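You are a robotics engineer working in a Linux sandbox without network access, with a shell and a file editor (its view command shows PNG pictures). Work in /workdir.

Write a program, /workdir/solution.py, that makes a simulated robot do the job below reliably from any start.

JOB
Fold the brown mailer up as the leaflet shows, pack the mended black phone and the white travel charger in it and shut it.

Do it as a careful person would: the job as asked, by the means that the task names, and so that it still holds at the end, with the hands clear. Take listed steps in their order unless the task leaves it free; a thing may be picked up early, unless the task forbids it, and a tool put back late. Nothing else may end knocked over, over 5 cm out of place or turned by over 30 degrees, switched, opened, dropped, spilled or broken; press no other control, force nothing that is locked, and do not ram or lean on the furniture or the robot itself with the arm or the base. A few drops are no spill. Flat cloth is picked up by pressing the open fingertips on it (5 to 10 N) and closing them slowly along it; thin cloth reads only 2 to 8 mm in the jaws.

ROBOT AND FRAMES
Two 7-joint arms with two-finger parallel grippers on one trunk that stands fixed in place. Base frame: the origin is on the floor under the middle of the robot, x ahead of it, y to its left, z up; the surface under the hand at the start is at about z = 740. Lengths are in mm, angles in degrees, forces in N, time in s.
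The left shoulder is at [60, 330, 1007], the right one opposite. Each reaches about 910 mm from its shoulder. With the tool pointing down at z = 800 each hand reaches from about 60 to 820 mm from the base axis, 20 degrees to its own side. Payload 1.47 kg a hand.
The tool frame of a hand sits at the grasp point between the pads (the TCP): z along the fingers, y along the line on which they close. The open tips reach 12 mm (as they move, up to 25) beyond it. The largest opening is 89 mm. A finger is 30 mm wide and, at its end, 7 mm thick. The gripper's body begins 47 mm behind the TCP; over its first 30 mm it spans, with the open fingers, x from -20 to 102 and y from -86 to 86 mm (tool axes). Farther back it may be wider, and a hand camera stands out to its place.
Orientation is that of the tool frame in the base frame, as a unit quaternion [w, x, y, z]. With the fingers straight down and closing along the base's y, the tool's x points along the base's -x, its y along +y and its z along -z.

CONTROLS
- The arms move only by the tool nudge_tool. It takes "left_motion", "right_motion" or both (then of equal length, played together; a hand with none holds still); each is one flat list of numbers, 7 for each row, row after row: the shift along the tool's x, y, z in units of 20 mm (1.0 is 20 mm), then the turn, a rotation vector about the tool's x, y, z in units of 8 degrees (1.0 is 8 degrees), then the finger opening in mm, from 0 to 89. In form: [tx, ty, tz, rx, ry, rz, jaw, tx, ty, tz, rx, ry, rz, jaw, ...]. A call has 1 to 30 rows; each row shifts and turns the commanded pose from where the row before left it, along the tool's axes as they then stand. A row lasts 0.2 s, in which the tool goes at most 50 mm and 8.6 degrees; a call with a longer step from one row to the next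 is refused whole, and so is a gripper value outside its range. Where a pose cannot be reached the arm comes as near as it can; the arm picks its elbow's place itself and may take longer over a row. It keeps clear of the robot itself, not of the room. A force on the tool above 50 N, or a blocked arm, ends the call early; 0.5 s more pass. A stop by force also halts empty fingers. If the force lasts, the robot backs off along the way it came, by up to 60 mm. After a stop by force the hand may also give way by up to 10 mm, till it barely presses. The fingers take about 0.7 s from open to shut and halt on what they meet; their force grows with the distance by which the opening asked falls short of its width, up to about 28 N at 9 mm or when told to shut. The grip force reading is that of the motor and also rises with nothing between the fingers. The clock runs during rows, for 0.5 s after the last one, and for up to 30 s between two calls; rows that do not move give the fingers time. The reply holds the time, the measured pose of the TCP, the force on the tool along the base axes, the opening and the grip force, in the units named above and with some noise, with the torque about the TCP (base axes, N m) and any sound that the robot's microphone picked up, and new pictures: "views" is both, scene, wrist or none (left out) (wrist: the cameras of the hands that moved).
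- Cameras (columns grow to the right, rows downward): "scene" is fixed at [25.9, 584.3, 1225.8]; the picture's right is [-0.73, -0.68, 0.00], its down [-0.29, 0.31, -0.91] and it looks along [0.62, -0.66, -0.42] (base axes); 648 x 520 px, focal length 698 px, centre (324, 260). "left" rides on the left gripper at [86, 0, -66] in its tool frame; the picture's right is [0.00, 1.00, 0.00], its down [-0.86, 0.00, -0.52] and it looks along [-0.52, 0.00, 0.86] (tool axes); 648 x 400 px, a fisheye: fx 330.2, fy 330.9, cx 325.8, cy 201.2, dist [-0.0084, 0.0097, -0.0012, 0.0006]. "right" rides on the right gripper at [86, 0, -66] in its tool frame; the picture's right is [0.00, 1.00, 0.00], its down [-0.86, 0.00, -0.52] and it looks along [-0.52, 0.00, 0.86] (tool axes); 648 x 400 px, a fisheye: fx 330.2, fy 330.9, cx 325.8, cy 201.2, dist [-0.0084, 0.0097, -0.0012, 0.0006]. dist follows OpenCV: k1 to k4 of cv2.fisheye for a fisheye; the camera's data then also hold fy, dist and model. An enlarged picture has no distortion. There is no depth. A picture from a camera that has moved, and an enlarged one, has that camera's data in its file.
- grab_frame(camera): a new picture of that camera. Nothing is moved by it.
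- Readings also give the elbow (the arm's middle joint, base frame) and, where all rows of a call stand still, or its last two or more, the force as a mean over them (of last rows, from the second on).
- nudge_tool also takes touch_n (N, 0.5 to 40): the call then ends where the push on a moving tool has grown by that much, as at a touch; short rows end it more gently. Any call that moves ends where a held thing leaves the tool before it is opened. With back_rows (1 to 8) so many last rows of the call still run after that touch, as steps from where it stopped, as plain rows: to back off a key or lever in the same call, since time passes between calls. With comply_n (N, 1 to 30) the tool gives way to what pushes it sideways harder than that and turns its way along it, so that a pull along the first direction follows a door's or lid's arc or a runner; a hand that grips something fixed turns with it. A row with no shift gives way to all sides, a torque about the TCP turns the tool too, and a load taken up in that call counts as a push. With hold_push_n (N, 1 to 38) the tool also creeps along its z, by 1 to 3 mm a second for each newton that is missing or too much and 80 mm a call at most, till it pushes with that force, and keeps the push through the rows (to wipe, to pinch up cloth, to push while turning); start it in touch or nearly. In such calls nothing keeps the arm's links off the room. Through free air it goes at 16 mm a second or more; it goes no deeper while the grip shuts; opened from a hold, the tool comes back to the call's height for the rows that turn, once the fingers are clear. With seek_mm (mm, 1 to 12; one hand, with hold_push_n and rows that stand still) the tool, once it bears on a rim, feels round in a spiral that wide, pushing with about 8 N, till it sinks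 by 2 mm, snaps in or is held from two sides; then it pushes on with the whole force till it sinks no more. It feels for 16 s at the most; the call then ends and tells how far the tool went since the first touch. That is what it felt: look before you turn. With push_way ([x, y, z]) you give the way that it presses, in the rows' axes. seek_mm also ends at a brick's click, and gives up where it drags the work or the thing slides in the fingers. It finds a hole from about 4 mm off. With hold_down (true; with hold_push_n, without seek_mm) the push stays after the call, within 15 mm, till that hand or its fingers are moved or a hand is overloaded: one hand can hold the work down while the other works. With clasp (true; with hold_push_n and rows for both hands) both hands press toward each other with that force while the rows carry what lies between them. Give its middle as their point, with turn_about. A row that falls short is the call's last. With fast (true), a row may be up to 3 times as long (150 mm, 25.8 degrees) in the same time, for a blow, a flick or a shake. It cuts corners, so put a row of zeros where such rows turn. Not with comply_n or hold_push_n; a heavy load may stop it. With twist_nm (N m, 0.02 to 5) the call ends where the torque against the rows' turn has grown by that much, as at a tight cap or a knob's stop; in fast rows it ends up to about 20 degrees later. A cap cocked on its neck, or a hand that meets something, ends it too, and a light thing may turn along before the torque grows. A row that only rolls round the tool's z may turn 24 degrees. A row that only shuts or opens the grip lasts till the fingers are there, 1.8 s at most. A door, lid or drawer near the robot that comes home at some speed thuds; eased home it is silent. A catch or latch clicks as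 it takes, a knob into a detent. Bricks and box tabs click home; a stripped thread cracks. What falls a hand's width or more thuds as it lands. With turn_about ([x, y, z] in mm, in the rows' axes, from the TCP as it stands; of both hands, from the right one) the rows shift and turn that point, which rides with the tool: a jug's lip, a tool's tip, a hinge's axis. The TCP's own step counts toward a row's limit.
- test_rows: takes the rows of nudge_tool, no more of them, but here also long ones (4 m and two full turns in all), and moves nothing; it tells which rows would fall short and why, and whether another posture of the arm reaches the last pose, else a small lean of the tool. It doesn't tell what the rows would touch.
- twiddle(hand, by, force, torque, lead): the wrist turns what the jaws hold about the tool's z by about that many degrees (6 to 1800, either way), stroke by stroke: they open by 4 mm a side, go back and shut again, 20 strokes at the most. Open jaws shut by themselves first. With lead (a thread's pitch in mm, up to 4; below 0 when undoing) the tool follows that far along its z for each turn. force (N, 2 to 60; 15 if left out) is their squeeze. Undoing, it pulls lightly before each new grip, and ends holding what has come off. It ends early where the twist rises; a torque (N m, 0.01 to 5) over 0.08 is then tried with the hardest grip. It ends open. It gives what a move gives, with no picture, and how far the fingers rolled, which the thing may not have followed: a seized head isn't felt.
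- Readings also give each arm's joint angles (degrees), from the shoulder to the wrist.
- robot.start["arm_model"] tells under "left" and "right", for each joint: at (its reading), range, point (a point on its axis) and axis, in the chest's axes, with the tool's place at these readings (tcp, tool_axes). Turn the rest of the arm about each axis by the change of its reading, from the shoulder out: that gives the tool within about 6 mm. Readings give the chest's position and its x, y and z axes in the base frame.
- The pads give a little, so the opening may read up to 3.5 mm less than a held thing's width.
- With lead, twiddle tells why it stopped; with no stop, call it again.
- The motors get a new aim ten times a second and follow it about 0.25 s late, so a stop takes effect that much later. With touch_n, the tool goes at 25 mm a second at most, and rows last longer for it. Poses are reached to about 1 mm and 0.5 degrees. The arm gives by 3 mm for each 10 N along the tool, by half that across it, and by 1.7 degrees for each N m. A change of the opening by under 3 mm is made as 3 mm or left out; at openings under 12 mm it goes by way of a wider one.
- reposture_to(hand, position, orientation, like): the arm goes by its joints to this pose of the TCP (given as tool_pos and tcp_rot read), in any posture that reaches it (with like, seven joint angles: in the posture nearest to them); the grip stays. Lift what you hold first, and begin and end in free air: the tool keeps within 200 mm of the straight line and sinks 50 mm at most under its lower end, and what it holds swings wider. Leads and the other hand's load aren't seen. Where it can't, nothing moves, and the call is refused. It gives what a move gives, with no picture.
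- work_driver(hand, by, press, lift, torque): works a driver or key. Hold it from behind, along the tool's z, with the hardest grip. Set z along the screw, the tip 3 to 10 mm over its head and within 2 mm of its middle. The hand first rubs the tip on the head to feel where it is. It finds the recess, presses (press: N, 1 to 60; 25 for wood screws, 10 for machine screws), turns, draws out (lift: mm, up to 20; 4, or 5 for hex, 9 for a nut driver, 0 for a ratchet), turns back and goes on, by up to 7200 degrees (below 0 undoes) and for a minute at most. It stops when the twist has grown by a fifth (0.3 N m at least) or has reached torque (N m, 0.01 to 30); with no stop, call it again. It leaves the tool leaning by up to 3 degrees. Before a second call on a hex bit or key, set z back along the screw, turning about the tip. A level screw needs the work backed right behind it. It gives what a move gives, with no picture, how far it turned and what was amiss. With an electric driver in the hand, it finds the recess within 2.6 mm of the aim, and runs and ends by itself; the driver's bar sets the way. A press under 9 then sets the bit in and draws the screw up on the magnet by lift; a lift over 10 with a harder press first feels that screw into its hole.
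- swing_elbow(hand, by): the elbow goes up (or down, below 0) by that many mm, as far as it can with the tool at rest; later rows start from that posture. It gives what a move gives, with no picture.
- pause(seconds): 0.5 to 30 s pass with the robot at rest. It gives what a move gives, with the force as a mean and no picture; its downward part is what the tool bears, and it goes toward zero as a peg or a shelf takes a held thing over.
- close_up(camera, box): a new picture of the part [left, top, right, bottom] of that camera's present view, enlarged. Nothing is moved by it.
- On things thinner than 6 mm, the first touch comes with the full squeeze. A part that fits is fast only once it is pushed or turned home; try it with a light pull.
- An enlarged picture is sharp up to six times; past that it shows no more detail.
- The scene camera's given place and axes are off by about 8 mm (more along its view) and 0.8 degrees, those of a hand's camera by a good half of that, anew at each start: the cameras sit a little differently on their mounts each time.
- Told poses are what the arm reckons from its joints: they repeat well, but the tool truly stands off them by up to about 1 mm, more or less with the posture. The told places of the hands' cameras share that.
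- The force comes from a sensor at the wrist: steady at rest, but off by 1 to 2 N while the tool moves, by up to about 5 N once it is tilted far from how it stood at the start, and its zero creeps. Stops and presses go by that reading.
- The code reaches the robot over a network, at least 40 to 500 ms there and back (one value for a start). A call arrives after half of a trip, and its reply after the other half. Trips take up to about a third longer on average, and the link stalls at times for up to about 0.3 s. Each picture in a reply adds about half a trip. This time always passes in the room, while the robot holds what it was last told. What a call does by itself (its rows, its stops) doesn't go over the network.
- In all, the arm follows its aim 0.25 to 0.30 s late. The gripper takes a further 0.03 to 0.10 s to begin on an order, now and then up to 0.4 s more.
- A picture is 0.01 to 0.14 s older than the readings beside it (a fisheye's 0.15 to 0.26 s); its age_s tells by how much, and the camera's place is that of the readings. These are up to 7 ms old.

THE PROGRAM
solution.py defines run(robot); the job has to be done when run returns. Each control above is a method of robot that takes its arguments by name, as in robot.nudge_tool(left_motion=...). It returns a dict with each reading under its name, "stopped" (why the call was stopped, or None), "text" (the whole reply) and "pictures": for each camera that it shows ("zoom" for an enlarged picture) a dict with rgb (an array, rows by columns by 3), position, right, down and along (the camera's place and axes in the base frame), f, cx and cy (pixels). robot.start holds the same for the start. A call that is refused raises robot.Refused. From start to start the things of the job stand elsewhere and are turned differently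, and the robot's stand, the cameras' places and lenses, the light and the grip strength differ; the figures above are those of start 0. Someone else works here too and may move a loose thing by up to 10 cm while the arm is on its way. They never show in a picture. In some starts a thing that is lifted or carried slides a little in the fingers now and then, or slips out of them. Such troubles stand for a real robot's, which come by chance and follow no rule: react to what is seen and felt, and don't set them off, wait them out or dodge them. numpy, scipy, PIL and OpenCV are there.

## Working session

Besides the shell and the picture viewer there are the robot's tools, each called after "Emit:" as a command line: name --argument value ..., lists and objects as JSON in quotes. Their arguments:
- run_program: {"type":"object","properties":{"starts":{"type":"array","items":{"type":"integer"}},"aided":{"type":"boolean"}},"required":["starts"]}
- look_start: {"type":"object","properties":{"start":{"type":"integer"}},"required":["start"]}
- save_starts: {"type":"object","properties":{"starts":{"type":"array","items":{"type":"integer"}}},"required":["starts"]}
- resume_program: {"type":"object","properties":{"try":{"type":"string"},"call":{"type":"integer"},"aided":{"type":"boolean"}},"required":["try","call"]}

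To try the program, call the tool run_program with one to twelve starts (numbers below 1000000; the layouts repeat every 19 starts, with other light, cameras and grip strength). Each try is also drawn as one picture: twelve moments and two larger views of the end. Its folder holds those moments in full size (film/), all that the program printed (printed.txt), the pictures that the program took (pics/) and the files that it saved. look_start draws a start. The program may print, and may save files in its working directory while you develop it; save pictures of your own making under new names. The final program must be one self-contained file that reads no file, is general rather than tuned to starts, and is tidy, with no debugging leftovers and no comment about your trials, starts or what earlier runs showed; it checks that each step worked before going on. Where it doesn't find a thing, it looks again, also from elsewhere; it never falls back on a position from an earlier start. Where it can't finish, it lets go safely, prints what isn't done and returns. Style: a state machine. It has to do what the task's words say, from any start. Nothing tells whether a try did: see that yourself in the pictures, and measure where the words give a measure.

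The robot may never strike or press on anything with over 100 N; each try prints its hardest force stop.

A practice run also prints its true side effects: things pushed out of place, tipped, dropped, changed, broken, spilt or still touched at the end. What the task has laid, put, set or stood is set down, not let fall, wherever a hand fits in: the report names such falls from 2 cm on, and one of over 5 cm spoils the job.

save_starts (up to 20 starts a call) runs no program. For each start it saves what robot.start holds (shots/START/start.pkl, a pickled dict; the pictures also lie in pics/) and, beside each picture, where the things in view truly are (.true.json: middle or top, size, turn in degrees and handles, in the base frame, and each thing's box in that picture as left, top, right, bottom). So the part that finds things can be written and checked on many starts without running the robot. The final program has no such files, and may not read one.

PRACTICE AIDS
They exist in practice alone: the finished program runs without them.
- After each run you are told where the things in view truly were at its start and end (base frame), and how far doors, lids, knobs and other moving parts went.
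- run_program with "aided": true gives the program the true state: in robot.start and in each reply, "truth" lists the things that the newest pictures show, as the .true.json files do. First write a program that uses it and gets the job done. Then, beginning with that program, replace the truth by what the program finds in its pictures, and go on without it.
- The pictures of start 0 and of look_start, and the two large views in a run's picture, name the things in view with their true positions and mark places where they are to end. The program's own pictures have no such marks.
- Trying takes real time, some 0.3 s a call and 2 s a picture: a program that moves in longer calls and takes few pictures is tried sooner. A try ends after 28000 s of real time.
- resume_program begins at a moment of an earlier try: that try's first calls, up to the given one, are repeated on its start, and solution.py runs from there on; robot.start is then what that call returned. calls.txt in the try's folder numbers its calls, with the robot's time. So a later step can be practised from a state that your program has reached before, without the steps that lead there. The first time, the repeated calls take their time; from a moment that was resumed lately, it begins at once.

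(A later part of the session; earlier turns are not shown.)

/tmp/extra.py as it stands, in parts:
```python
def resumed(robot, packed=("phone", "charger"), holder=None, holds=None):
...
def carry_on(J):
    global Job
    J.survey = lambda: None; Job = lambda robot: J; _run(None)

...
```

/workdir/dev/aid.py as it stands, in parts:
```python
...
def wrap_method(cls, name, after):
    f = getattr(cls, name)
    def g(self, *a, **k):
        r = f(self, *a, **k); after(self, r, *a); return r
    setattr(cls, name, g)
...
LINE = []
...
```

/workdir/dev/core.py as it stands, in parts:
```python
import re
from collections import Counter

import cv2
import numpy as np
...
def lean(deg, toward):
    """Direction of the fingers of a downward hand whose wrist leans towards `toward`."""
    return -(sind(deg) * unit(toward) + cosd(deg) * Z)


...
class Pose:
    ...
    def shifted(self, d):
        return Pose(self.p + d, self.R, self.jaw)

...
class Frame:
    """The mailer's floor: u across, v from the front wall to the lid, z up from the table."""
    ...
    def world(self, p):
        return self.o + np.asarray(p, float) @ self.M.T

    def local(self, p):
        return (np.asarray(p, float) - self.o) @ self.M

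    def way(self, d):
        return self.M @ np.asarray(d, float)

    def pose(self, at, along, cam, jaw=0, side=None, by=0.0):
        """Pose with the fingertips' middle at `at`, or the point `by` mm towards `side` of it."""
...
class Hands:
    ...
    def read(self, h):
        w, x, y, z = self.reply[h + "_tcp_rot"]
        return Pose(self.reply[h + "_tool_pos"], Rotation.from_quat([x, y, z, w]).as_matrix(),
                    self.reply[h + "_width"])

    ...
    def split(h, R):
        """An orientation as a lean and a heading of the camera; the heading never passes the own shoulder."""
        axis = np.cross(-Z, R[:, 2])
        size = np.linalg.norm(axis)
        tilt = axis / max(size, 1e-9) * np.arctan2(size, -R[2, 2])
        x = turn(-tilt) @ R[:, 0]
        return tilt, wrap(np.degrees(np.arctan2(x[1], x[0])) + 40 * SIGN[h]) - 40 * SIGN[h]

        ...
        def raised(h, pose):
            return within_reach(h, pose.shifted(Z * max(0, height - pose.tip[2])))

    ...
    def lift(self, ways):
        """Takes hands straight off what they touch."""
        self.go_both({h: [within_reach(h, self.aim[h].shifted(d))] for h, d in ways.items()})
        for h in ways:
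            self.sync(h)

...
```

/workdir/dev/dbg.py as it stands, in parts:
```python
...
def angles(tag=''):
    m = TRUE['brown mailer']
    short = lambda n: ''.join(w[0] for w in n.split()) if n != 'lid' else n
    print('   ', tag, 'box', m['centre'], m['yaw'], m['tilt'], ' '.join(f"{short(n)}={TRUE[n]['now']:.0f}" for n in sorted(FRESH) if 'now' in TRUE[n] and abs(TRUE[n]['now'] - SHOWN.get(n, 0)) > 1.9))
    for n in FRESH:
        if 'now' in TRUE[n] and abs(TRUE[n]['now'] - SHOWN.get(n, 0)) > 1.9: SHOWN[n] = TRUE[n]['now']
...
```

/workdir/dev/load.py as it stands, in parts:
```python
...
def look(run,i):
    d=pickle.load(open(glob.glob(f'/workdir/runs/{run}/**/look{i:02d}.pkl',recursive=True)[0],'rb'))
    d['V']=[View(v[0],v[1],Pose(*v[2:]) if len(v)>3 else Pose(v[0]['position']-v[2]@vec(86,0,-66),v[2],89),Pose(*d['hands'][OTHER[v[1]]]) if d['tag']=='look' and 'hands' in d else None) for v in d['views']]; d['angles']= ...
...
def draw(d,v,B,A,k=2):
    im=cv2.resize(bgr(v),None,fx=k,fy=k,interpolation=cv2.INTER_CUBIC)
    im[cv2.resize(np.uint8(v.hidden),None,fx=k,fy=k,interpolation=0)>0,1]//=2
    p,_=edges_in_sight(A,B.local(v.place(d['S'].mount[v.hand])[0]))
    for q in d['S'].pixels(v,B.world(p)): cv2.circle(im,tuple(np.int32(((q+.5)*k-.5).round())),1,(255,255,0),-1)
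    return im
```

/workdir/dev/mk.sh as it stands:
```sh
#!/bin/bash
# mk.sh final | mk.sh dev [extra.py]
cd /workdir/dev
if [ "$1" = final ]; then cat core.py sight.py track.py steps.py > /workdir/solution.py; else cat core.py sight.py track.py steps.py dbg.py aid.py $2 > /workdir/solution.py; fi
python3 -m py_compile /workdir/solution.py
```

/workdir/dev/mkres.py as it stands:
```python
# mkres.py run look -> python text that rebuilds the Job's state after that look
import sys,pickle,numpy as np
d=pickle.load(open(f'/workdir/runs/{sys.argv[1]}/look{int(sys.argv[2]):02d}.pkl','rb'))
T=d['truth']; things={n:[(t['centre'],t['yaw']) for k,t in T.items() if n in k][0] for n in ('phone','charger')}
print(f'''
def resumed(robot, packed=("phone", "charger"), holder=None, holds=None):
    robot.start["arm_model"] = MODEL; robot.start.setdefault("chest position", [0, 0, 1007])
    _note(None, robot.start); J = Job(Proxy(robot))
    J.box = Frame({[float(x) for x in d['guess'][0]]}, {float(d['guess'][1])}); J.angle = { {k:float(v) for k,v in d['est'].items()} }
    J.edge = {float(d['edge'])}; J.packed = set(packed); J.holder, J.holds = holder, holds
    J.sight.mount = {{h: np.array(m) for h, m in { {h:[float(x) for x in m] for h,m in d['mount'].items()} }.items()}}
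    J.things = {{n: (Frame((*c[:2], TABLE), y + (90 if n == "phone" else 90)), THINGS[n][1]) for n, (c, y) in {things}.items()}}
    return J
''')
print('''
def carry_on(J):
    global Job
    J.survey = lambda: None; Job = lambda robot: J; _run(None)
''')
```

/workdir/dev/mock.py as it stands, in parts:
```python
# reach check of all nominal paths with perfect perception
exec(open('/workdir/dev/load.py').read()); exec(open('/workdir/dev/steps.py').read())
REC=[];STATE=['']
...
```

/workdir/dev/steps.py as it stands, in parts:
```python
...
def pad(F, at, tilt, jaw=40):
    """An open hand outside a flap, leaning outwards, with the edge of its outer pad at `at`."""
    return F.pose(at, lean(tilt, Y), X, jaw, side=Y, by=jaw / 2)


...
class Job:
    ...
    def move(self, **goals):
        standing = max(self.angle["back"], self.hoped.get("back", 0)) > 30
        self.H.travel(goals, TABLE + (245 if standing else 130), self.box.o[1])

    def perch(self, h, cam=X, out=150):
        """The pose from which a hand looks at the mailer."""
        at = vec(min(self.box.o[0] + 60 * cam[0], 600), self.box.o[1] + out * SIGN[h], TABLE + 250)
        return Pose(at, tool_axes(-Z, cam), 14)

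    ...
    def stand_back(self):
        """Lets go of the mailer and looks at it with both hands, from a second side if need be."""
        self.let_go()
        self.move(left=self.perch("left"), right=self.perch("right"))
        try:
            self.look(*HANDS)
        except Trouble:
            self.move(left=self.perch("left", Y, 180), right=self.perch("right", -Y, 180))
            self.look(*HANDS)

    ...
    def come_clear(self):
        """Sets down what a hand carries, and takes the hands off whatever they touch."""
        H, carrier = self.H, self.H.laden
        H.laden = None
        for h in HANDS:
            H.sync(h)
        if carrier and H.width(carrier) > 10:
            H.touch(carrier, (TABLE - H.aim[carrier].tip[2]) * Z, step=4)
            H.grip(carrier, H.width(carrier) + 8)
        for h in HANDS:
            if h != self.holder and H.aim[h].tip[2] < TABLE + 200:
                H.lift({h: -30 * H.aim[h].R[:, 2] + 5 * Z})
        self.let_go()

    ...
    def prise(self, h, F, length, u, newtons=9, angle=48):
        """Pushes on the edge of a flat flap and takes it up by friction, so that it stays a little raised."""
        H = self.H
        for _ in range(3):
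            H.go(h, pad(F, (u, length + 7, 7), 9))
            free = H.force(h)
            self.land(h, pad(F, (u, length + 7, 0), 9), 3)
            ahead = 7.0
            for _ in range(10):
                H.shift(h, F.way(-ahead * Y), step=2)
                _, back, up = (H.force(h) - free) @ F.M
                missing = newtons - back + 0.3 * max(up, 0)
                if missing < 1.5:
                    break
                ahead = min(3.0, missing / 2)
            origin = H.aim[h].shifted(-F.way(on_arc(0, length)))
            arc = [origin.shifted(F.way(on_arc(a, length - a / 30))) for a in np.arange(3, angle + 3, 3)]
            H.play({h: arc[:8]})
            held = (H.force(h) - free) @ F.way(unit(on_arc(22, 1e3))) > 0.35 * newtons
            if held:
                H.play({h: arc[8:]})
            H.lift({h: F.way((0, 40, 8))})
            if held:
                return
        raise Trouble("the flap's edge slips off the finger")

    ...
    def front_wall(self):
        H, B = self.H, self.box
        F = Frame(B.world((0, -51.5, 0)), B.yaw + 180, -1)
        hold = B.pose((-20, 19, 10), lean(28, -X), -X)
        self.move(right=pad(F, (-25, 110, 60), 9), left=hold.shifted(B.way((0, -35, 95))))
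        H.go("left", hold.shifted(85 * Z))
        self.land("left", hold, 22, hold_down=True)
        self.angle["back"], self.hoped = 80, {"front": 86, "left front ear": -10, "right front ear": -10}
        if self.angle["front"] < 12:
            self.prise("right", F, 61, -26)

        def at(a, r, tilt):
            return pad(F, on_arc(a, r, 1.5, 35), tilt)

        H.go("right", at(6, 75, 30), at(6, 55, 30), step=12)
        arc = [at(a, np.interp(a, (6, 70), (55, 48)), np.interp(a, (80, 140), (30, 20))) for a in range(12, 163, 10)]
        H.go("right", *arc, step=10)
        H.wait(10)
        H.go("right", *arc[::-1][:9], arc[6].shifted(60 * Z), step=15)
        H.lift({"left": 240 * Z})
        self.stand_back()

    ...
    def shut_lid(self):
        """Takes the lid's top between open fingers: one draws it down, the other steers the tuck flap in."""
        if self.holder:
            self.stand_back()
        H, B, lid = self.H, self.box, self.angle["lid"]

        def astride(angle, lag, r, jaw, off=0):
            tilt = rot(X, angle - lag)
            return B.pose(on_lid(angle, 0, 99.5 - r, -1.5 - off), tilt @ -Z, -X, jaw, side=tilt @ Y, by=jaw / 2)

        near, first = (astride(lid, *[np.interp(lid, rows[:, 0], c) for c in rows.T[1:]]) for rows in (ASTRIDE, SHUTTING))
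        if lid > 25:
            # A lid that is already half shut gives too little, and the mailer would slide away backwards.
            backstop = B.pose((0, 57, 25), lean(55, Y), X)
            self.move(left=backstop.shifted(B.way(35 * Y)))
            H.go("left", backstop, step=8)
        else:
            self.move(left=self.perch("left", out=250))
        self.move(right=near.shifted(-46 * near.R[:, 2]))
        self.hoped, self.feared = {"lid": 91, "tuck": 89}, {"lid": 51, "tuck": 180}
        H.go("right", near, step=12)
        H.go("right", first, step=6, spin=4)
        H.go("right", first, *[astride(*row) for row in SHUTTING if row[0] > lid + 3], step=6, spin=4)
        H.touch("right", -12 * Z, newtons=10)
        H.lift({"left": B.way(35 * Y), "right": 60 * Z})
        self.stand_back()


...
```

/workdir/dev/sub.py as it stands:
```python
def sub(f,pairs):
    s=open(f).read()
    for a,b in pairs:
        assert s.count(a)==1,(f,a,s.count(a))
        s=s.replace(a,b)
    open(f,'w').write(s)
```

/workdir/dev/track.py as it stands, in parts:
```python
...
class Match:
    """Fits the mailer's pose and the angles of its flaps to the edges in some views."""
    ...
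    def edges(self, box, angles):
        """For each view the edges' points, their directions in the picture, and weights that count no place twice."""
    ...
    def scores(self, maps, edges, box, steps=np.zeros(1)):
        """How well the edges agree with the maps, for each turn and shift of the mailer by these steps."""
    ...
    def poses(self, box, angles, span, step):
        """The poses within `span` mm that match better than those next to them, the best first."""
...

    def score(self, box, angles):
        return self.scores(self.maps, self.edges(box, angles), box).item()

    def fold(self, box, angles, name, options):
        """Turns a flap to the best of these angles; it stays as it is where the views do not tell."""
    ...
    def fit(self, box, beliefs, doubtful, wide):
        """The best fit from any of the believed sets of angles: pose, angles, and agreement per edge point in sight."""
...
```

```bash
cd /workdir/dev; cat > /tmp/t7.py <<'EOF'
exec(open('/workdir/dev/load.py').read())
for run,i in (('058_start29',34),('058_start27',34),('050_start31',31),('058_start20',33)):
    d=look(run,i); V=d['V']; o,yaw,ang,hoped=d['truth']['before']
    M=Match(d['S'],V); box=Frame(o,yaw)
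    print(run,{k:round(v) for k,v in ang.items()})
    for hyp in (hoped,{'lid':51,'tuck':180}):
        F1,A1,q=M.fit(box,[{**ang,**hyp}],list(hoped),False)
        print(f"s={M.score(F1,A1):.1f} q={q*100:.1f} lid={A1['lid']:.0f} tuck={A1['tuck']:.0f} e={d['B'].local(F1.o)[:2].round()}")
    if run=='058_start29':
        F1,A1,q=M.fit(box,[{**ang,**hoped}],list(hoped),False)
        cv2.imwrite('/tmp/m.png',np.vstack([draw(d,v,F1,A1)[:600] for v in V]))
EOF
python3 /tmp/t7.py
```

```text
058_start29 {'base': 0, 'back': 90, 'front': 90, 'lid': -17, 'tuck': 91, 'left back ear': 89, 'left front ear': 89, 'left wing': 90, 'left wall': 90, 'left ridge': 90, 'left lining': 90, 'right back ear': 89, 'right front ear': 89, 'right wing': 93, 'right wall': 90, 'right ridge': 90, 'right lining': 90}
s=26.1 q=3.9 lid=0 tuck=90 e=[ 0. -2.]
s=24.9 q=5.2 lid=92 tuck=180 e=[ 0. -2.]
058_start27 {'base': 0, 'back': 90, 'front': 90, 'lid': -17, 'tuck': 93, 'left back ear': 89, 'left front ear': 89, 'left wing': 91, 'left wall': 90, 'left ridge': 90, 'left lining': 90, 'right back ear': 89, 'right front ear': 89, 'right wing': 94, 'right wall': 90, 'right ridge': 90, 'right lining': 90}
s=24.1 q=5.5 lid=92 tuck=88 e=[-0. -2.]
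s=23.9 q=5.5 lid=92 tuck=107 e=[-0. -2.]
050_start31 {'base': 0, 'back': 90, 'front': 90, 'lid': -14, 'tuck': 90, 'left back ear': 89, 'left front ear': 89, 'left wing': 90, 'left wall': 89, 'left ridge': 90, 'left lining': 90, 'right back ear': 89, 'right front ear': 89, 'right wing': 95, 'right wall': 90, 'right ridge': 90, 'right lining': 90}
s=26.1 q=6.1 lid=92 tuck=109 e=[-0. -1.]
s=26.2 q=4.0 lid=-41 tuck=120 e=[-1. -1.]
058_start20 {'base': 0, 'back': 90, 'front': 90, 'lid': -16, 'tuck': 91, 'left back ear': 89, 'left front ear': 89, 'left wing': 90, 'left wall': 90, 'left ridge': 90, 'left lining': 90, 'right back ear': 89, 'right front ear': 89, 'right wing': 94, 'right wall': 90, 'right ridge': 90, 'right lining': 90}
s=34.1 q=7.9 lid=92 tuck=86 e=[ 0. -2.]
s=34.1 q=8.0 lid=92 tuck=109 e=[ 0. -2.]
```

View /tmp/m.png

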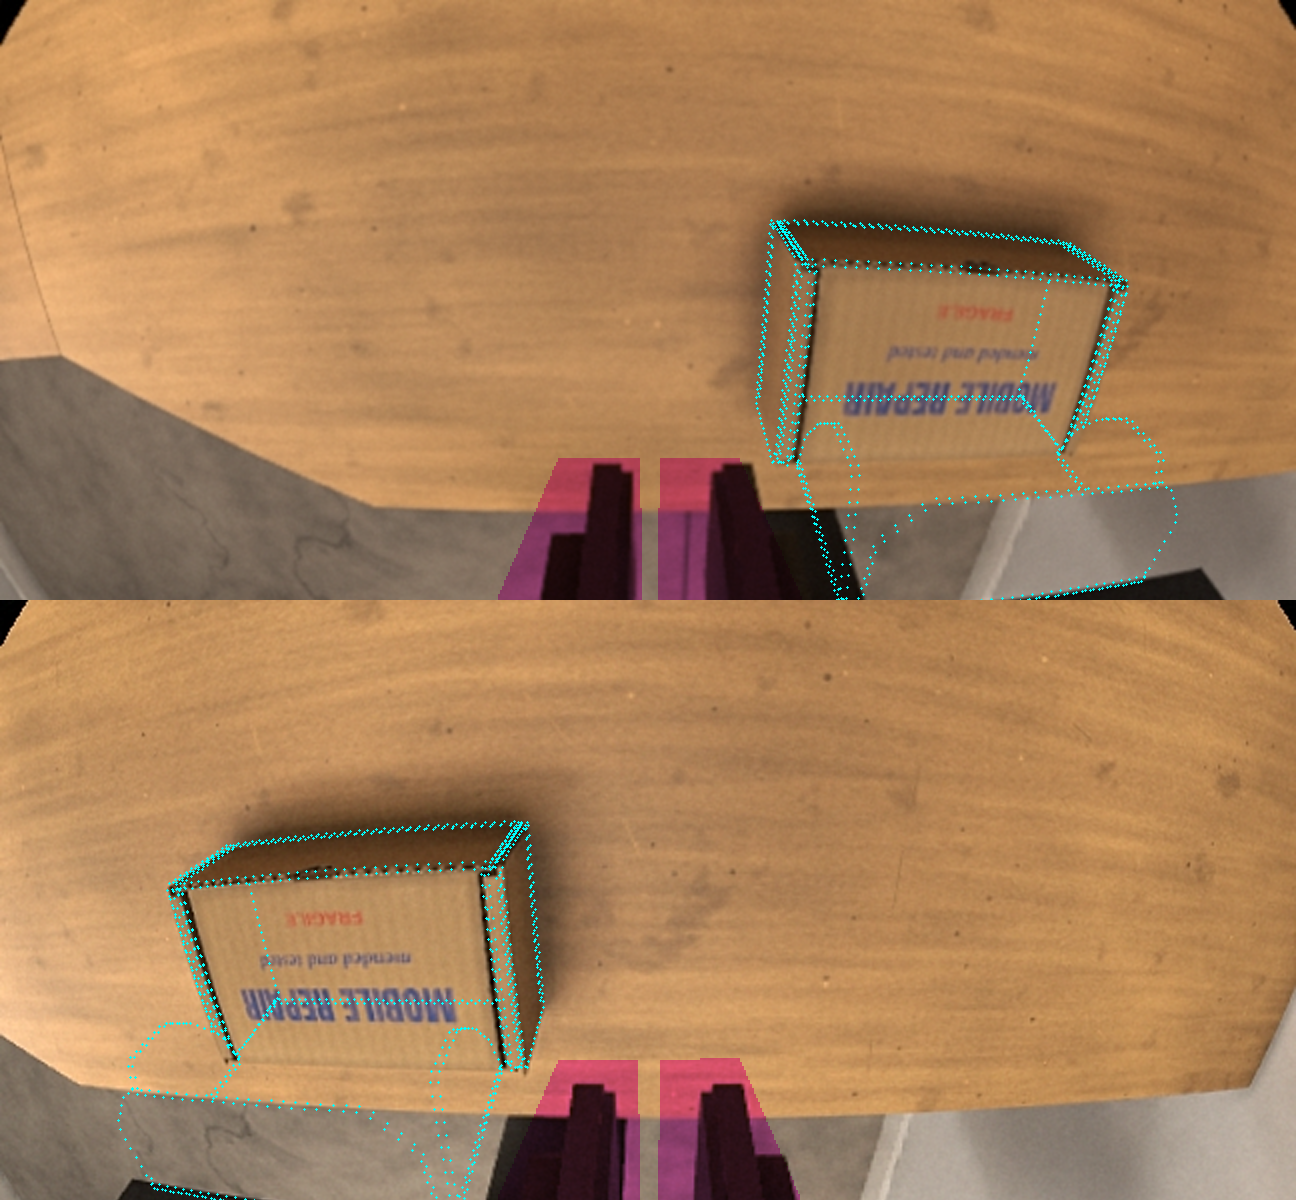

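```bash
cd /workdir/dev; cat > /tmp/t8.py <<'EOF'
exec(open('/workdir/dev/load.py').read())
from multiprocessing import Pool
cv2.setNumThreads(1)
cases='041_start21:39 041_start26:35 041_start33:34 046_start36:0 049_start36:0 050_start24:32 050_start31:31 050_start32:36 050_start34:32 050_start55:35 058_start20:33 058_start23:33 058_start27:34 058_start29:34 058_start37:31 058_start41:33 041_start36:39 041_start36:40 041_start36:41 041_start36:43 044_start36:7 048_start36:1 048_start36:2 058_start29:33 050_start55:34'.split()
def one(c):
    run,i=c.split(':'); d=look(run,int(i)); V=[v for v in d['V'] if 'dist' in v.data]
    B=d['B']; A={**d['est'],**{k:d['angles'][k] for k in d['fresh']}}
    M=Match(d['S'],V); out=[]
    for lid in (-40,-12,0,20,40,50,60,70,80,91):
        best=[]
        for tuck in (70,89,180):
            a={**A,'lid':lid,'tuck':tuck}; b=M.poses(B,a,4,1)[0]
            best.append(max(M.score(b,{**a,'lid':lid+k}) for k in (-2,0,1)))
        out.append(max(best))
    return f"{c:16s} lid={A['lid']:3.0f} "+' '.join(f'{s:5.1f}' for s in out)
print(' '*25,(-40,-12,0,20,40,50,60,70,80,91))
for r in Pool(2).map(one,cases,1): print(r)
EOF
time python3 /tmp/t8.py
```

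```text
                          (-40, -12, 0, 20, 40, 50, 60, 70, 80, 91)
041_start21:39   lid= 92   8.2  -4.8   7.7   8.1  15.4  19.0  14.5  23.9  18.6  33.4
041_start26:35   lid= 92  17.9   3.4   6.7   9.7  14.3  11.6  13.4  18.7  19.6  33.0
041_start33:34   lid= 92   4.7   2.5  11.2   9.1  16.2  18.2  15.9  22.1  17.7  34.4
046_start36:0    lid= 90   5.3  -3.0  -4.8   4.3  13.1  15.5  20.1  19.5  17.8  40.2
049_start36:0    lid= 90   1.4  -1.6   2.2   6.4  12.2  14.5  18.1  17.2  14.7  38.0
050_start24:32   lid= 92  19.0  -2.8  -3.7  12.8  13.1  12.7  10.5  20.0  15.2  29.9
050_start31:31   lid= 92  24.3  -5.0   1.9  15.8   9.7  10.9  10.3  16.5  12.1  30.0
050_start32:36   lid= 92  13.4   2.6  11.2  14.7  11.0  11.4  12.9  18.3  16.3  33.3
050_start34:32   lid= 92  10.5   3.2  38.4  14.4  12.7  17.1  17.1  24.3  19.6  35.6
050_start55:35   lid= 92   9.0  -8.2  -2.3   5.0  11.0  20.1  17.1  20.2  18.5  32.5
058_start20:33   lid= 91  29.0   3.8   1.4  26.7  22.6  25.2  15.7  23.8  21.5  35.9
058_start23:33   lid= 91   9.6  12.4   0.3  17.3  14.2  24.0  14.5  23.7  20.2  33.3
058_start27:34   lid= 92   5.0  -2.1  -5.0   8.9   7.7   9.1  10.3  13.7  11.0  27.3
058_start29:34   lid=-17  -4.6  -8.8  24.6   4.4   2.2   3.0   9.6  10.7   7.4  26.1
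058_start37:31   lid= 92  22.6  -4.0  -3.5  11.1  12.1  16.4  11.3  20.2  18.3  30.8
058_start41:33   lid= 92   1.8  23.0   2.9   7.6  11.6  16.3  11.9  20.2  14.9  30.3
041_start36:39   lid= 50 -13.0 -28.2 -24.8 -19.0  -4.7  38.6   8.3   3.8   1.9   0.5
041_start36:40   lid= 50 -24.4 -17.4 -30.8 -24.7  -5.8  23.0   2.2  -0.5  -1.6  -1.9
041_start36:41   lid= 51 -19.4 -21.0 -26.1 -22.1  -2.0  23.5   1.4   0.2  -1.6   1.5
041_start36:43   lid= 51 -18.4 -24.4 -20.1 -22.7  -0.5  23.6   2.7   1.2  -1.4   1.2
044_start36:7    lid= 48 -29.1 -30.0 -32.5 -23.3 -11.9  30.4  -3.5  -7.8  -8.8  -9.9
048_start36:1    lid= 49 -18.1 -19.3 -28.9 -19.2   3.7  38.6   0.5   0.2  -2.7  -2.7
048_start36:2    lid= 51 -16.6 -20.3 -30.3 -18.4   5.0  35.5   4.2   3.1   1.2   3.4
058_start29:33   lid=-13  10.7  41.6   4.5   3.2   8.0   5.2   0.5   0.0   0.8   6.3
050_start55:34   lid=-11   5.4  51.6   7.5   2.5   0.9   5.5   4.7   2.7   4.0  10.0
real	1m28.436s
user	2m44.701s
sys	0m0.739s
```

```bash
cd /workdir/runs; for s in 27 29 41; do echo == $s; cat 058_start$s/printed.txt | cut -c1-260; done; grep -h -B1 -A3 "front_wall" 050_*/printed.txt 058_*/printed.txt | grep front_wall | cut -c1-200
```

```text
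== 27
   edge 249 [420.3 -38.1] 280 [array([ 444., -324.]), array([432., 255.])]
0 survey: 
24 clear_area: L2q18
43 clear_area: L4q17
62 turn_blank: L5q16
96 raise_tuck: L6q15 tuck=29
126 back_wall: L7q12 back=90 lid=-12 lbe=-35 rbe=-31
169 front_wall: L8q16 front=4 lfe=-1 rfe=0
251 front_wall: L9q15 front=86 lfe=-13 rfe=-12
318 place_box: L10q16 | L11q16
352 right_ears: L12q15 rbe=85 rfe=86
397 left_ears: L13q12 | L14q12 | L15q11 lbe=88 lfe=87
   >> heard: click
469 left_wall: L16q11 lw=90
   >> heard: click
525 right_wall: L17q11 | L18q14 | L19q13 rw=90
604 pack_phone: L20q12 | L22q12 | L23q11
650 pack_charger: L25q13 | L26q11
686 right_wing: L27q12 | L28q13 rw=94
718 tuck_flap: L29q12 tuck=93(88)
743 left_wing: L30q8 | L31q9 | L32q10 lw=91
788 shut_lid: L33q8 | L34q6/6 moved[6. 1.] lid=92 tuck=88
The mailer is folded, packed and shut.
== 29
   >> ELBOW [174.0, -444.9, 1256.9]
   >> ELBOW [173.0, -445.1, 1257.2]
   >> ELBOW [173.0, -445.1, 1257.2]
   edge 348 [529.2 -61.6] 326 [array([ 606., -261.]), array([528., 270.])]
0 survey: 
22 clear_area: L2q18
45 clear_area: L4q18
62 drag_blank: L5q-2/18 moved[-47.   9.]
79 turn_blank: L6q18
110 raise_tuck: L7q18 tuck=27
139 back_wall: L8q15 back=91 lid=-12 lbe=-31 rbe=-32
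182 front_wall: L9q15 moved[1. 6.] front=84 lfe=-9 rfe=-12
248 place_box: L10q17 | L11q16
282 right_ears: L12q14 rbe=87 rfe=86
326 left_ears: L13q11 | L14q12 | L15q13 lbe=88 lfe=87
   >> stopped in row 24 (left hand): the held thing left the tool; the commanded pose is now the measured one
   >> heard: click
392 left_wall: L16q9 lw=90
   >> stopped in row 24 (right hand): the held thing left the tool; the commanded pose is now the measured one
   >> heard: click
446 right_wall: L17q10 | L18q13 | L19q11 rw=90
522 pack_phone: L20q11 | L22q12 ERR0,-3,0.2 | L23q9
569 pack_charger: L25q12 | L26q8
602 right_wing: L27q11 | L28q11 rw=93
633 tuck_flap: L29q11 tuck=91(87)
657 left_wing: L30q8 | L31q7 | L32q8 lw=90
698 shut_lid: L33q8 | L34q4/4 ERR-1,4,0.3 lid=-17(91) tuck=91 | L35q6/6 lid=51(91) tuck=180(89)
   >> left hand out of reach, approached as far as the arm can: row 10 (row 10: the arm would meet the robot's body; short by 15.0 mm and 0.0 degrees)
[787] TROUBLE | l tip[-0.9 92.3 40.6] F[1.1 0.4 0.4] w0.0 | r tip[-180.1    3.   224.6] F[ 0.5 -0.4 -0.1] w14.4
765 shut_lid: 
shut_lid: a pose is out of reach
   >> left hand out of reach, approached as far as the arm can: row 1 (row 1: the arm would meet the robot's body; short by 33.0 mm and 0.0 degrees)
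[788] TROUBLE | l tip[-0.5 92.7 40.6] F[1.  0.3 0. ] w0.0 | r tip[-180.2    3.   224.6] F[ 0.3 -0.4 -0.3] w14.4
787 recover: 
recover: a pose is out of reach
   >> left hand out of reach, approached as far as the arm can: row 1 (row 1: the arm would meet the robot's body; short by 33.0 mm and 0.0 degrees)
[789] TROUBLE | l tip[-0.6 92.7 40.6] F[0.9 0.3 0. ] w0.0 | r tip[-180.2    3.   224.6] F[ 0.5 -0.1  0. ] w14.4
788 recover: 
recover: a pose is out of reach
   >> left hand out of reach, approached as far as the arm can: row 1 (row 1: the arm would meet the robot's body; short by 33.0 mm and 0.0 degrees)
[790] TROUBLE | l tip[-0.5 92.7 40.6] F[1.  0.3 0.1] w0.0 | r tip[-180.2    3.   224.6] F[ 0.4 -0.4 -0.1] w14.4
789 recover: 
recover: a pose is out of reach
   >> left hand out of reach, approached as far as the arm can: row 1 (row 1: the arm would meet the robot's body; short by 33.0 mm and 0.0 degrees)
[791] TROUBLE | l tip[-0.5 92.7 40.6] F[1.  0.2 0. ] w0.0 | r tip[-180.2    3.   224.6] F[ 0.5 -0.2 -0.1] w14.4
790 recover: 
recover: a pose is out of reach
   >> left hand out of reach, approached as far as the arm can: row 1 (row 1: the arm would meet the robot's body; short by 33.0 mm and 0.0 degrees)
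[791] TROUBLE | l tip[-0.5 92.7 40.6] F[1.  0.3 0.1] w0.0 | r tip[-180.2    3.   224.6] F[ 0.5 -0.5 -0.3] w14.4
791 recover: 
recover: a pose is out of reach
   >> left hand out of reach, approached as far as the arm can: row 1 (row 1: the arm would meet the robot's body; short by 33.0 mm and 0.0 degrees)
letting go: a pose is out of reach
Not done: shut lid, and the steps after it.
== 41
   >> ELBOW [75.1, -461.0, 1274.0]
   >> ELBOW [75.1, -461.0, 1274.0]
   >> ELBOW [75.1, -461.0, 1274.0]
   edge 246 [460.8   9.2] 284 [array([ 552., -264.]), array([513., 270.])]
0 survey: 
22 clear_area: L2q20
41 clear_area: L4q19
   >> stopped in row 2 (left hand): the held thing left the tool; the commanded pose is now the measured one
67 turn_blank: L5q18 moved[-6.  0.]
102 raise_tuck: L6q17 tuck=29
130 back_wall: L7q13 back=90 lid=-12 lbe=-31 rbe=-32
174 front_wall: L8q16 moved[1. 7.] front=84 lfe=-8 rfe=-8
240 place_box: L9q16 | L10q18
274 right_ears: L11q14 rbe=86 rfe=88
318 left_ears: L12q12 | L13q17 | L14q15 lbe=87 lfe=88
   >> heard: click
386 left_wall: L15q11 lw=90
   >> heard: click
442 right_wall: L16q11 | L17q14 | L18q13 rw=90
519 pack_phone: L19q13 | L21q13 | L22q12
564 pack_charger: L24q13 | L25q12
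599 right_wing: L26q12 | L27q13 rw=91
630 tuck_flap: L28q12 tuck=90
655 left_wing: L29q8 | L30q10 | L31q10 lw=91
697 shut_lid: L32q11 | L33q6 lid=92 tuck=86
The mailer is folded, packed and shut.
184 front_wall: 
front_wall: the flap's edge slips off the finger
262 front_wall: L9q16 front=86 lfe=-12 rfe=-12
190 front_wall: L7q15 moved[ 0. 13.] front=79 lfe=0 rfe=0
158 front_wall: L6q15 moved[ 0. 10.] front=81 lfe=2 rfe=2
216 front_wall: 
front_wall: the flap's edge slips off the finger
292 front_wall: L11q16 front=86 lfe=-12 rfe=-12
196 front_wall: 
front_wall: the flap's edge slips off the finger
293 front_wall: L7q14 front=87 lfe=-16 rfe=-16
191 front_wall: 
front_wall: the flap's edge slips off the finger
275 front_wall: L7q12 front=89 lfe=-23 rfe=-25 tuck=33(22)
180 front_wall: L8q17 moved[2. 8.] front=85 lfe=-10 rfe=-10
177 front_wall: L8q18 front=86 lfe=-13 rfe=-13
169 front_wall: L8q16 front=4 lfe=-1 rfe=0
251 front_wall: L9q15 front=86 lfe=-13 rfe=-12
182 front_wall: L9q15 moved[1. 6.] front=84 lfe=-9 rfe=-12
155 front_wall: L6q16 front=86 lfe=-11 rfe=-12
174 front_wall: L8q16 moved[1. 7.] front=84 lfe=-8 rfe=-8
```

```bash
cd /workdir/dev; python3 - <<'EOF'
from sub import sub
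sub('track.py',[('''    def score(self, box, angles):
        return self.scores(self.maps, self.edges(box, angles), box).item()
''','''    def score(self, box, angles):
        """How well the edges agree; a shut lid is allowed for, as it hides many that could agree by chance."""
        return self.scores(self.maps, self.edges(box, angles), box).item() + 8 * (angles["lid"] > 85)
''')])
sub('steps.py',[
('self.perch("left", Y, 180), right=self.perch("right", -Y, 180))','self.perch("left", Y, 125), right=self.perch("right", -Y, 125))'),
('''            backstop = B.pose((0, 57, 25), lean(55, Y), X)
            self.move(left=backstop.shifted(B.way(35 * Y)))
''','''            backstop = B.pose((0, 66.5, 25), lean(55, X + Y), Y - X)
            self.move(left=backstop.shifted(B.way(25 * (X + Y))))
'''),
('H.lift({"left": B.way(35 * Y), "right": 60 * Z})','H.lift({"left": B.way(25 * (X + Y)), "right": 60 * Z})'),
('''                H.lift({h: -30 * H.aim[h].R[:, 2] + 5 * Z})
''','''                with suppress(Trouble):
                    H.lift({h: -30 * H.aim[h].R[:, 2] + 5 * Z})
'''),
('''        """Pushes on the edge of a flat flap and takes it up by friction, so that it stays a little raised."""
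''','''        """Takes a flat flap up by friction on its edge, so that it stays a little raised; returns its hinge as felt."""
'''),
('''            if held:
                return
''','''            if held:
                slid = F.local(origin.tip)[1] - F.local(pad(F, (u, 0, 0), 9).tip)[1] + newtons / 4
                return Frame(F.world(slid * Y), F.yaw, F.mirror)
'''),
('''            self.prise("right", F, 61, -26)
''','''            F = self.prise("right", F, 61, -26)
'''),
])
sub('core.py',[('from collections import Counter\n','from collections import Counter\nfrom contextlib import suppress\n')])
open('aid.py','a').write('''wrap_method(Job, 'prise', lambda J, r, h, F, *a: LINE.append(f'slid{F.local(r.o)[1]:.1f}'))\n''')
EOF
grep -n "shut_lid" /workdir/runs/048_start36/printed.txt; tail -5 /workdir/runs/048_start36/calls.txt | cut -c1-200; cat /workdir/runs/048_start36/printed.txt | cut -c1-200; cat /workdir/runs/049_start36/printed.txt | cut -c1-200;  grep -n grab_frame /workdir/runs/048_start36/calls.txt | tail -8 | cut -c1-200
```

```text
5:shut_lid
10:892 shut_lid: L1q9 moved[-8.  3.] lid=51 tuck=71
11:shut_lid
16:940 shut_lid: L2q9 lid=53 tuck=71
453 968.4 s nudge_tool
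454 972.1 s reposture_to
455 974.0 s nudge_tool
456 974.1 s grab_frame
457 974.5 s grab_frame
70 lid 59.4 tuck 88.4 box [ -1.4 -20. ] tip [ -0.3 -64.1  92.6] F [-0.6  0.7  2.8] 85.3
86 lid 79.5 tuck 77.5 box [ -1.4 -20. ] tip [ -0.3 -69.7  72.4] F [-1.3  0.3  3.5] 85.3
lift lid 41.2 tuck 77.4 box [ -1.4 -24.4] tip [ -0.9 -68.6 159.7] F [-0.3  0.1 -0.3] 84.2
['L0q-5/6 moved[26. -3.] lid=42 tuck=78']
shut_lid
go lid 42.4 tuck 82.2 box [-0.4  1.3] tip [  0.2 -19.2 115.7] F [-0.2 -0.4  0.1] 58.3
go lid 48.5 tuck 100.6 box [-0.9 15.5] tip [ -0.1 -10.  107.9] F [-0.8 -0.1  0.5] 35.6
go lid 84.8 tuck 63.3 box [-0.7 12.5] tip [  0.6 -36.5  72.6] F [-0.4  1.   5.6] 42.1
go lid 84.9 tuck 61.5 box [0.8 9.6] tip [  0.9 -36.9  71.8] F [ 0.8 -0.9  2.2] 42.1
892 shut_lid: L1q9 moved[-8.  3.] lid=51 tuck=71
shut_lid
go lid 50.3 tuck 80.9 box [-1.2  0.6] tip [ -0.8 -25.8 102.9] F [-0.3 -0.2  0.1] 59.8
go lid 56.9 tuck 98.0 box [-2.6 14.1] tip [ -1.5 -17.5  97.3] F [ 0.2 -0.9  0. ] 35.6
go lid 84.7 tuck 63.4 box [-1.9 11. ] tip [ -1.1 -37.6  72.9] F [-0.6  1.3  6.8] 42.1
go lid 85.1 tuck 60.1 box [-0.   5.7] tip [ -0.9 -38.1  70.3] F [ 0.5 -0.8  2.1] 42.1
940 shut_lid: L2q9 lid=53 tuck=71
shut_lid
go lid 41.2 tuck 77.4 box [-0.4  1.3] tip [-143.   -47.7  225.2] F [-0.3 -0.1 -0.4] [-0.2 -0.1  0. ] 14.0
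go lid 42.3 tuck 83.3 box [-0.4  1.3] tip [  0.3 -18.5 115.6] F [-0.3 -0.1  0.1] [-0.1 -0.3  0.3] 58.0
go lid 47.0 tuck 119.1 box [-0.3  2.5] tip [ -0.2 -11.4 108.9] F [-0.1 -1.8  0.8] [-0.1  1.3  0.7] 36.4
go lid 86.3 tuck 93.3 box [ 0.4 -1.1] tip [  0.3 -36.6  70.3] F [-0.4 -0.   2.6] [-0.1 -0.1  0.3] 41.8
go lid 91.4 tuck 89.0 box [ 0.4 -1.1] tip [  0.1 -36.1  64.6] F [-0.4 -0.3  2.5] [-0.1 -0.   0.1] 41.8
893 shut_lid: L0q7 lid=92 tuck=106(89)
done
439:439 940.7 s grab_frame
440:440 941.0 s grab_frame
445:445 954.3 s grab_frame
447:447 957.5 s grab_frame
449:449 962.1 s grab_frame
451:451 964.1 s grab_frame
456:456 974.1 s grab_frame
457:457 974.5 s grab_frame
```

```bash
cd /workdir/dev; python3 mkres.py 048_start36 2 > /tmp/res.py; cat > /tmp/x4.py <<'EOF'
def run(robot):
    J = resumed(robot); carry_on(J)
EOF
cat /tmp/res.py /tmp/x4.py > /tmp/extra.py; ./mk.sh dev /tmp/extra.py
```

```text
(no output)
```

Emit:
resume_program --try "048_start36" --call 457 --aided true

```text
start 36: the program ran to its end; ended at 1015 s after 18 calls; force stops 0; side effects: pressed on wallx- with the arm or base; picture: runs/059_start36/film.png
truly, at the start (base frame, mm): brown mailer middle [567.0, 75.0, 741.0], turned -144.0 degrees; mended black phone middle [704.0, -238.0, 748.0], turned 140.0 degrees; brown mailer inside top [569.0, 72.0, 743.0], turned -144.0 degrees; white travel charger middle [652.0, 436.0, 751.0], turned 131.0 degrees; brown mailer front wall middle [519.0, 141.0, 741.0], turned to 0.0 degrees (shut 90.0, open 0.0); brown mailer left front ear middle [606.0, 203.0, 741.0], turned to -0.0 degrees (shut 90.0, open 0.0); brown mailer right front ear middle [432.0, 77.0, 741.0], turned to -0.0 degrees (shut 90.0, open 0.0);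 brown mailer left outer wall middle [663.0, 145.0, 741.0], turned to -0.0 degrees (shut 90.0, open 0.0); brown mailer right inner wall middle [416.0, -34.0, 741.0], turned to -0.0 degrees (shut 90.0, open 0.0); brown mailer right back ear middle [527.0, -53.0, 741.0], turned to 0.0 degrees (shut 90.0, open 0.0); brown mailer left wall top middle [690.0, 165.0, 741.0], turned to -0.0 degrees (shut 90.0, open 0.0); brown mailer right wall top middle [443.0, -15.0, 741.0], turned to -0.0 degrees (shut 90.0, open 0.0); brown mailer right lid wing middle [582.0, -115.0, 741.0], turned to 0.0 degrees (shut 90.0, open 0.0); brown mailer right outer wall middle [470.0, 5.0, 741.0], turned to -0.0 degrees (shut 90.0, open 0.0); brown mailer left inner wall middle [717.0, 184.0, 741.0], turned to -0.0 degrees (shut 90.0, open 0.0); brown mailer back wall middle [615.0, 9.0, 741.0], turned to -0.0 degrees (shut 90.0, open 0.0)
truly, at the end (base frame, mm): brown mailer right wall top middle [493.0, 116.0, 803.0], turned to 88.0 degrees (shut 90.0, open 0.0); brown mailer left wall top middle [474.0, -54.0, 803.0], turned to 85.1 degrees (shut 90.0, open 0.0); brown mailer right lid wing middle [491.0, 108.0, 778.0], turned to 89.9 degrees (shut 90.0, open 0.0); brown mailer right outer wall middle [493.0, 119.0, 772.0], turned to 89.5 degrees (shut 90.0, open 0.0); brown mailer right inner wall middle [493.0, 112.0, 773.0], turned to 91.4 degrees (shut 90.0, open 0.0); brown mailer left lid wing middle [474.0, -46.0, 779.0], turned to 89.7 degrees (shut 90.0, open 0.0); brown mailer left outer wall middle [474.0, -57.0, 772.0], turned to 89.6 degrees (shut 90.0, open 0.0); brown mailer left inner wall middle [475.0, -50.0, 773.0], turned to 94.2 degrees (shut 90.0, open 0.0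); brown mailer lid middle [483.0, 31.0, 801.0], turned to 90.7 degrees (shut 90.0, open 0.0); brown mailer tuck flap middle [532.0, 26.0, 772.0], turned to 88.9 degrees (shut 90.0, open 0.0); brown mailer front wall middle [535.0, 25.0, 772.0], turned to 89.2 degrees (shut 90.0, open 0.0); brown mailer back wall middle [433.0, 37.0, 772.0], turned to 91.2 degrees (shut 90.0, open 0.0)
truly, parts that move: brown mailer front wall turns from 90 (shut) to 0 (open) degrees: 0 at the start, 0 to 147 on the way, 89.2 at the end; brown mailer left front ear turns from 90 (shut) to 0 (open) degrees: -0 at the start, -27.9 to 154.6 on the way, 89.4 at the end; brown mailer right front ear turns from 90 (shut) to 0 (open) degrees: -0 at the start, -27.9 to 154.3 on the way, 89.4 at the end; brown mailer left outer wall turns from 90 (shut) to 0 (open) degrees: -0 at the start, -0.1 to 90.2 on the way, 89.6 at the end; brown mailer right inner wall turns from 90 (shut) to 0 (open) degrees: -0 at the start, -0.1 to 103.5 on the way, 91.4 at the end; brown mailer right back ear turns from 90 (shut) to 0 (open) degrees: 0 at the start, -56.2 to 152.2 on the way, 89.5 at the end; brown mailer left wall top turns from 90 (shut) to 0 (open) degrees: -0 at the start, -0 to 98.9 on the way, 85.1 at the end; brown mailer right wall top turns from 90 (shut) to 0 (open) degrees: -0 at the start, -0.1 to 98.5 on the way, 88 at the end
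974 shut_lid: L0q9 lid=92 tuck=105(89)
The mailer is folded, packed and shut.
```

```bash
cd /workdir/runs; ls 059_start36 049_start36 | head -30; grep -rl "wallx" --include=*.txt --include=*.json . | head; cat 041_start36/printed.txt | cut -c1-220 | head -50; tail -20 059_start36/calls.txt
```

```text
049_start36:
calls.txt
film
film.png
look00.pkl
pics
printed.txt
solution.py

059_start36:
calls.txt
film
film.png
look00.pkl
pics
printed.txt
solution.py
   edge 396 [567.3  75.8] 216 [array([ 699., -237.]), array([660., 438.])]
0 survey: 
24 drag_blank: L1q-6/20 moved[-47.  12.]
44 drag_blank: L2q4/21 moved[-26.   6.]
62 turn_blank: L3q19 moved[-8.  0.]
105 raise_tuck: L4q18 tuck=27
135 back_wall: L5q15 back=90 lid=-11 lbe=-31 rbe=-31
182 front_wall: L6q12 moved[5. 7.] front=86 lfe=-12 rfe=-14 tuck=27(72)
252 place_box: L7q14 tuck=27(72) | L8q13
286 right_ears: L9q10 rbe=87 rfe=88 tuck=27(72)
333 left_ears: L10q14 tuck=27(72) | L11q16 tuck=27(72) | L12q13 lbe=88 lfe=89 tuck=27(72)
   >> heard: click
404 left_wall: L13q8 lw=90
   >> heard: click
454 right_wall: L14q10 tuck=27(61) | L15q10 | L16q6 rw=90
[555] TROUBLE | l tip[149.6 -55.6 224. ] F[-0.  0.  0.] w14.0 | r tip[-263.7 -239.4   13.6] F[ 0.  -0.4 -0.1] w78.1
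526 pack_phone: L17q9 tuck=27(70)
pack_phone: the fingers missed the phone
555 recover: L19q9 tuck=27(70)
   >> stopped in row 8 (right hand): the held thing left the tool; the commanded pose is now the measured one
[579] TROUBLE | l tip[150.6 -56.4 225.2] F[0. 0. 0.] w14.0 | r tip[-255.3  -35.8   18.7] F[ 0.  -0.6 -0.3] w0.0
563 pack_phone: 
pack_phone: stopped in row 8 (right hand): the held thing left the tool; the commanded pose is now the measured one
579 recover: L21q10 tuck=27(70)
586 pack_phone: L23q11 tuck=27(70) | L24q9 tuck=27(56)
622 pack_charger: L26q9 tuck=27(56) | L27q9 tuck=27(56)
   >> the right forearm leant on something, up to 116 N | hardest press of base, trunk or arm so far: 102 N | stops so far: 1 | stopped in row 2 (right hand): the arm was blocked (forearm on something outside); the comma
[685] TROUBLE | l tip[ 62.4  63.7 118.5] F[0.3 0.5 0.1] w2.9 | r tip[-146.8  100.9  236.2] F[ 0.2 -0.4 -0.1] w14.4
662 right_wing: L28q8 tuck=27(56)
right_wing: stopped in row 2 (right hand): the arm was blocked (forearm on something outside); the commanded pose is now the measured one
   >> hardest press of base, trunk or arm so far: 102 N | stops so far: 1
   >> hardest press of base, trunk or arm so far: 102 N | stops so far: 1
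   >> hardest press of base, trunk or arm so far: 102 N | stops so far: 1
   >> hardest press of base, trunk or arm so far: 102 N | stops so far: 1
   >> hardest press of base, trunk or arm so far: 102 N | stops so far: 1
   >> hardest press of base, trunk or arm so far: 102 N | stops so far: 1
685 recover: L29q9 tuck=27(56)
   >> hardest press of base, trunk or arm so far: 102 N | stops so far: 1
   >> hardest press of base, trunk or arm so far: 102 N | stops so far: 1
   >> hardest press of base, trunk or arm so far: 102 N | stops so far: 1
   >> hardest press of base, trunk or arm so far: 102 N | stops so far: 1
   >> hardest press of base, trunk or arm so far: 102 N | stops so far: 1
   >> hardest press of base, trunk or arm so far: 102 N | stops so far: 1
   >> hardest press of base, trunk or arm so far: 102 N | stops so far: 1
   >> the right forearm leant on something, up to 109 N | hardest press of base, trunk or arm so far: 102 N | stops so far: 2 | stopped in row 4 (right hand): the arm was blocked (forearm on something outside); the comma
[722] TROUBLE | l tip[ 60.5  62.8 118.9] F[-0.1 -0.2  0.2] w2.9 | r tip[-149.7  101.4  240.3] F[ 0.2  0.  -0.1] w46.4
699 right_wing: L30q8 tuck=27(56)
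right_wing: stopped in row 4 (right hand): the arm was blocked (forearm on something outside); the commanded pose is now the measured one
   >> hardest press of base, trunk or arm so far: 102 N | stops so far: 2
   >> hardest press of base, trunk or arm so far: 102 N | stops so far: 2
456 974.1 s grab_frame
457 974.5 s grab_frame
458 975.6 s nudge_tool
459 980.3 s reposture_to
460 983.1 s nudge_tool
461 984.9 s nudge_tool
462 986.0 s nudge_tool
463 988.8 s reposture_to
464 991.3 s nudge_tool
465 992.9 s nudge_tool
466 995.1 s nudge_tool
467 999.4 s nudge_tool
468 1001.6 s nudge_tool
469 1002.7 s nudge_tool
470 1005.3 s nudge_tool
471 1009.6 s reposture_to
472 1012.5 s reposture_to
473 1014.0 s nudge_tool
474 1014.2 s grab_frame
475 1014.4 s grab_frame
```

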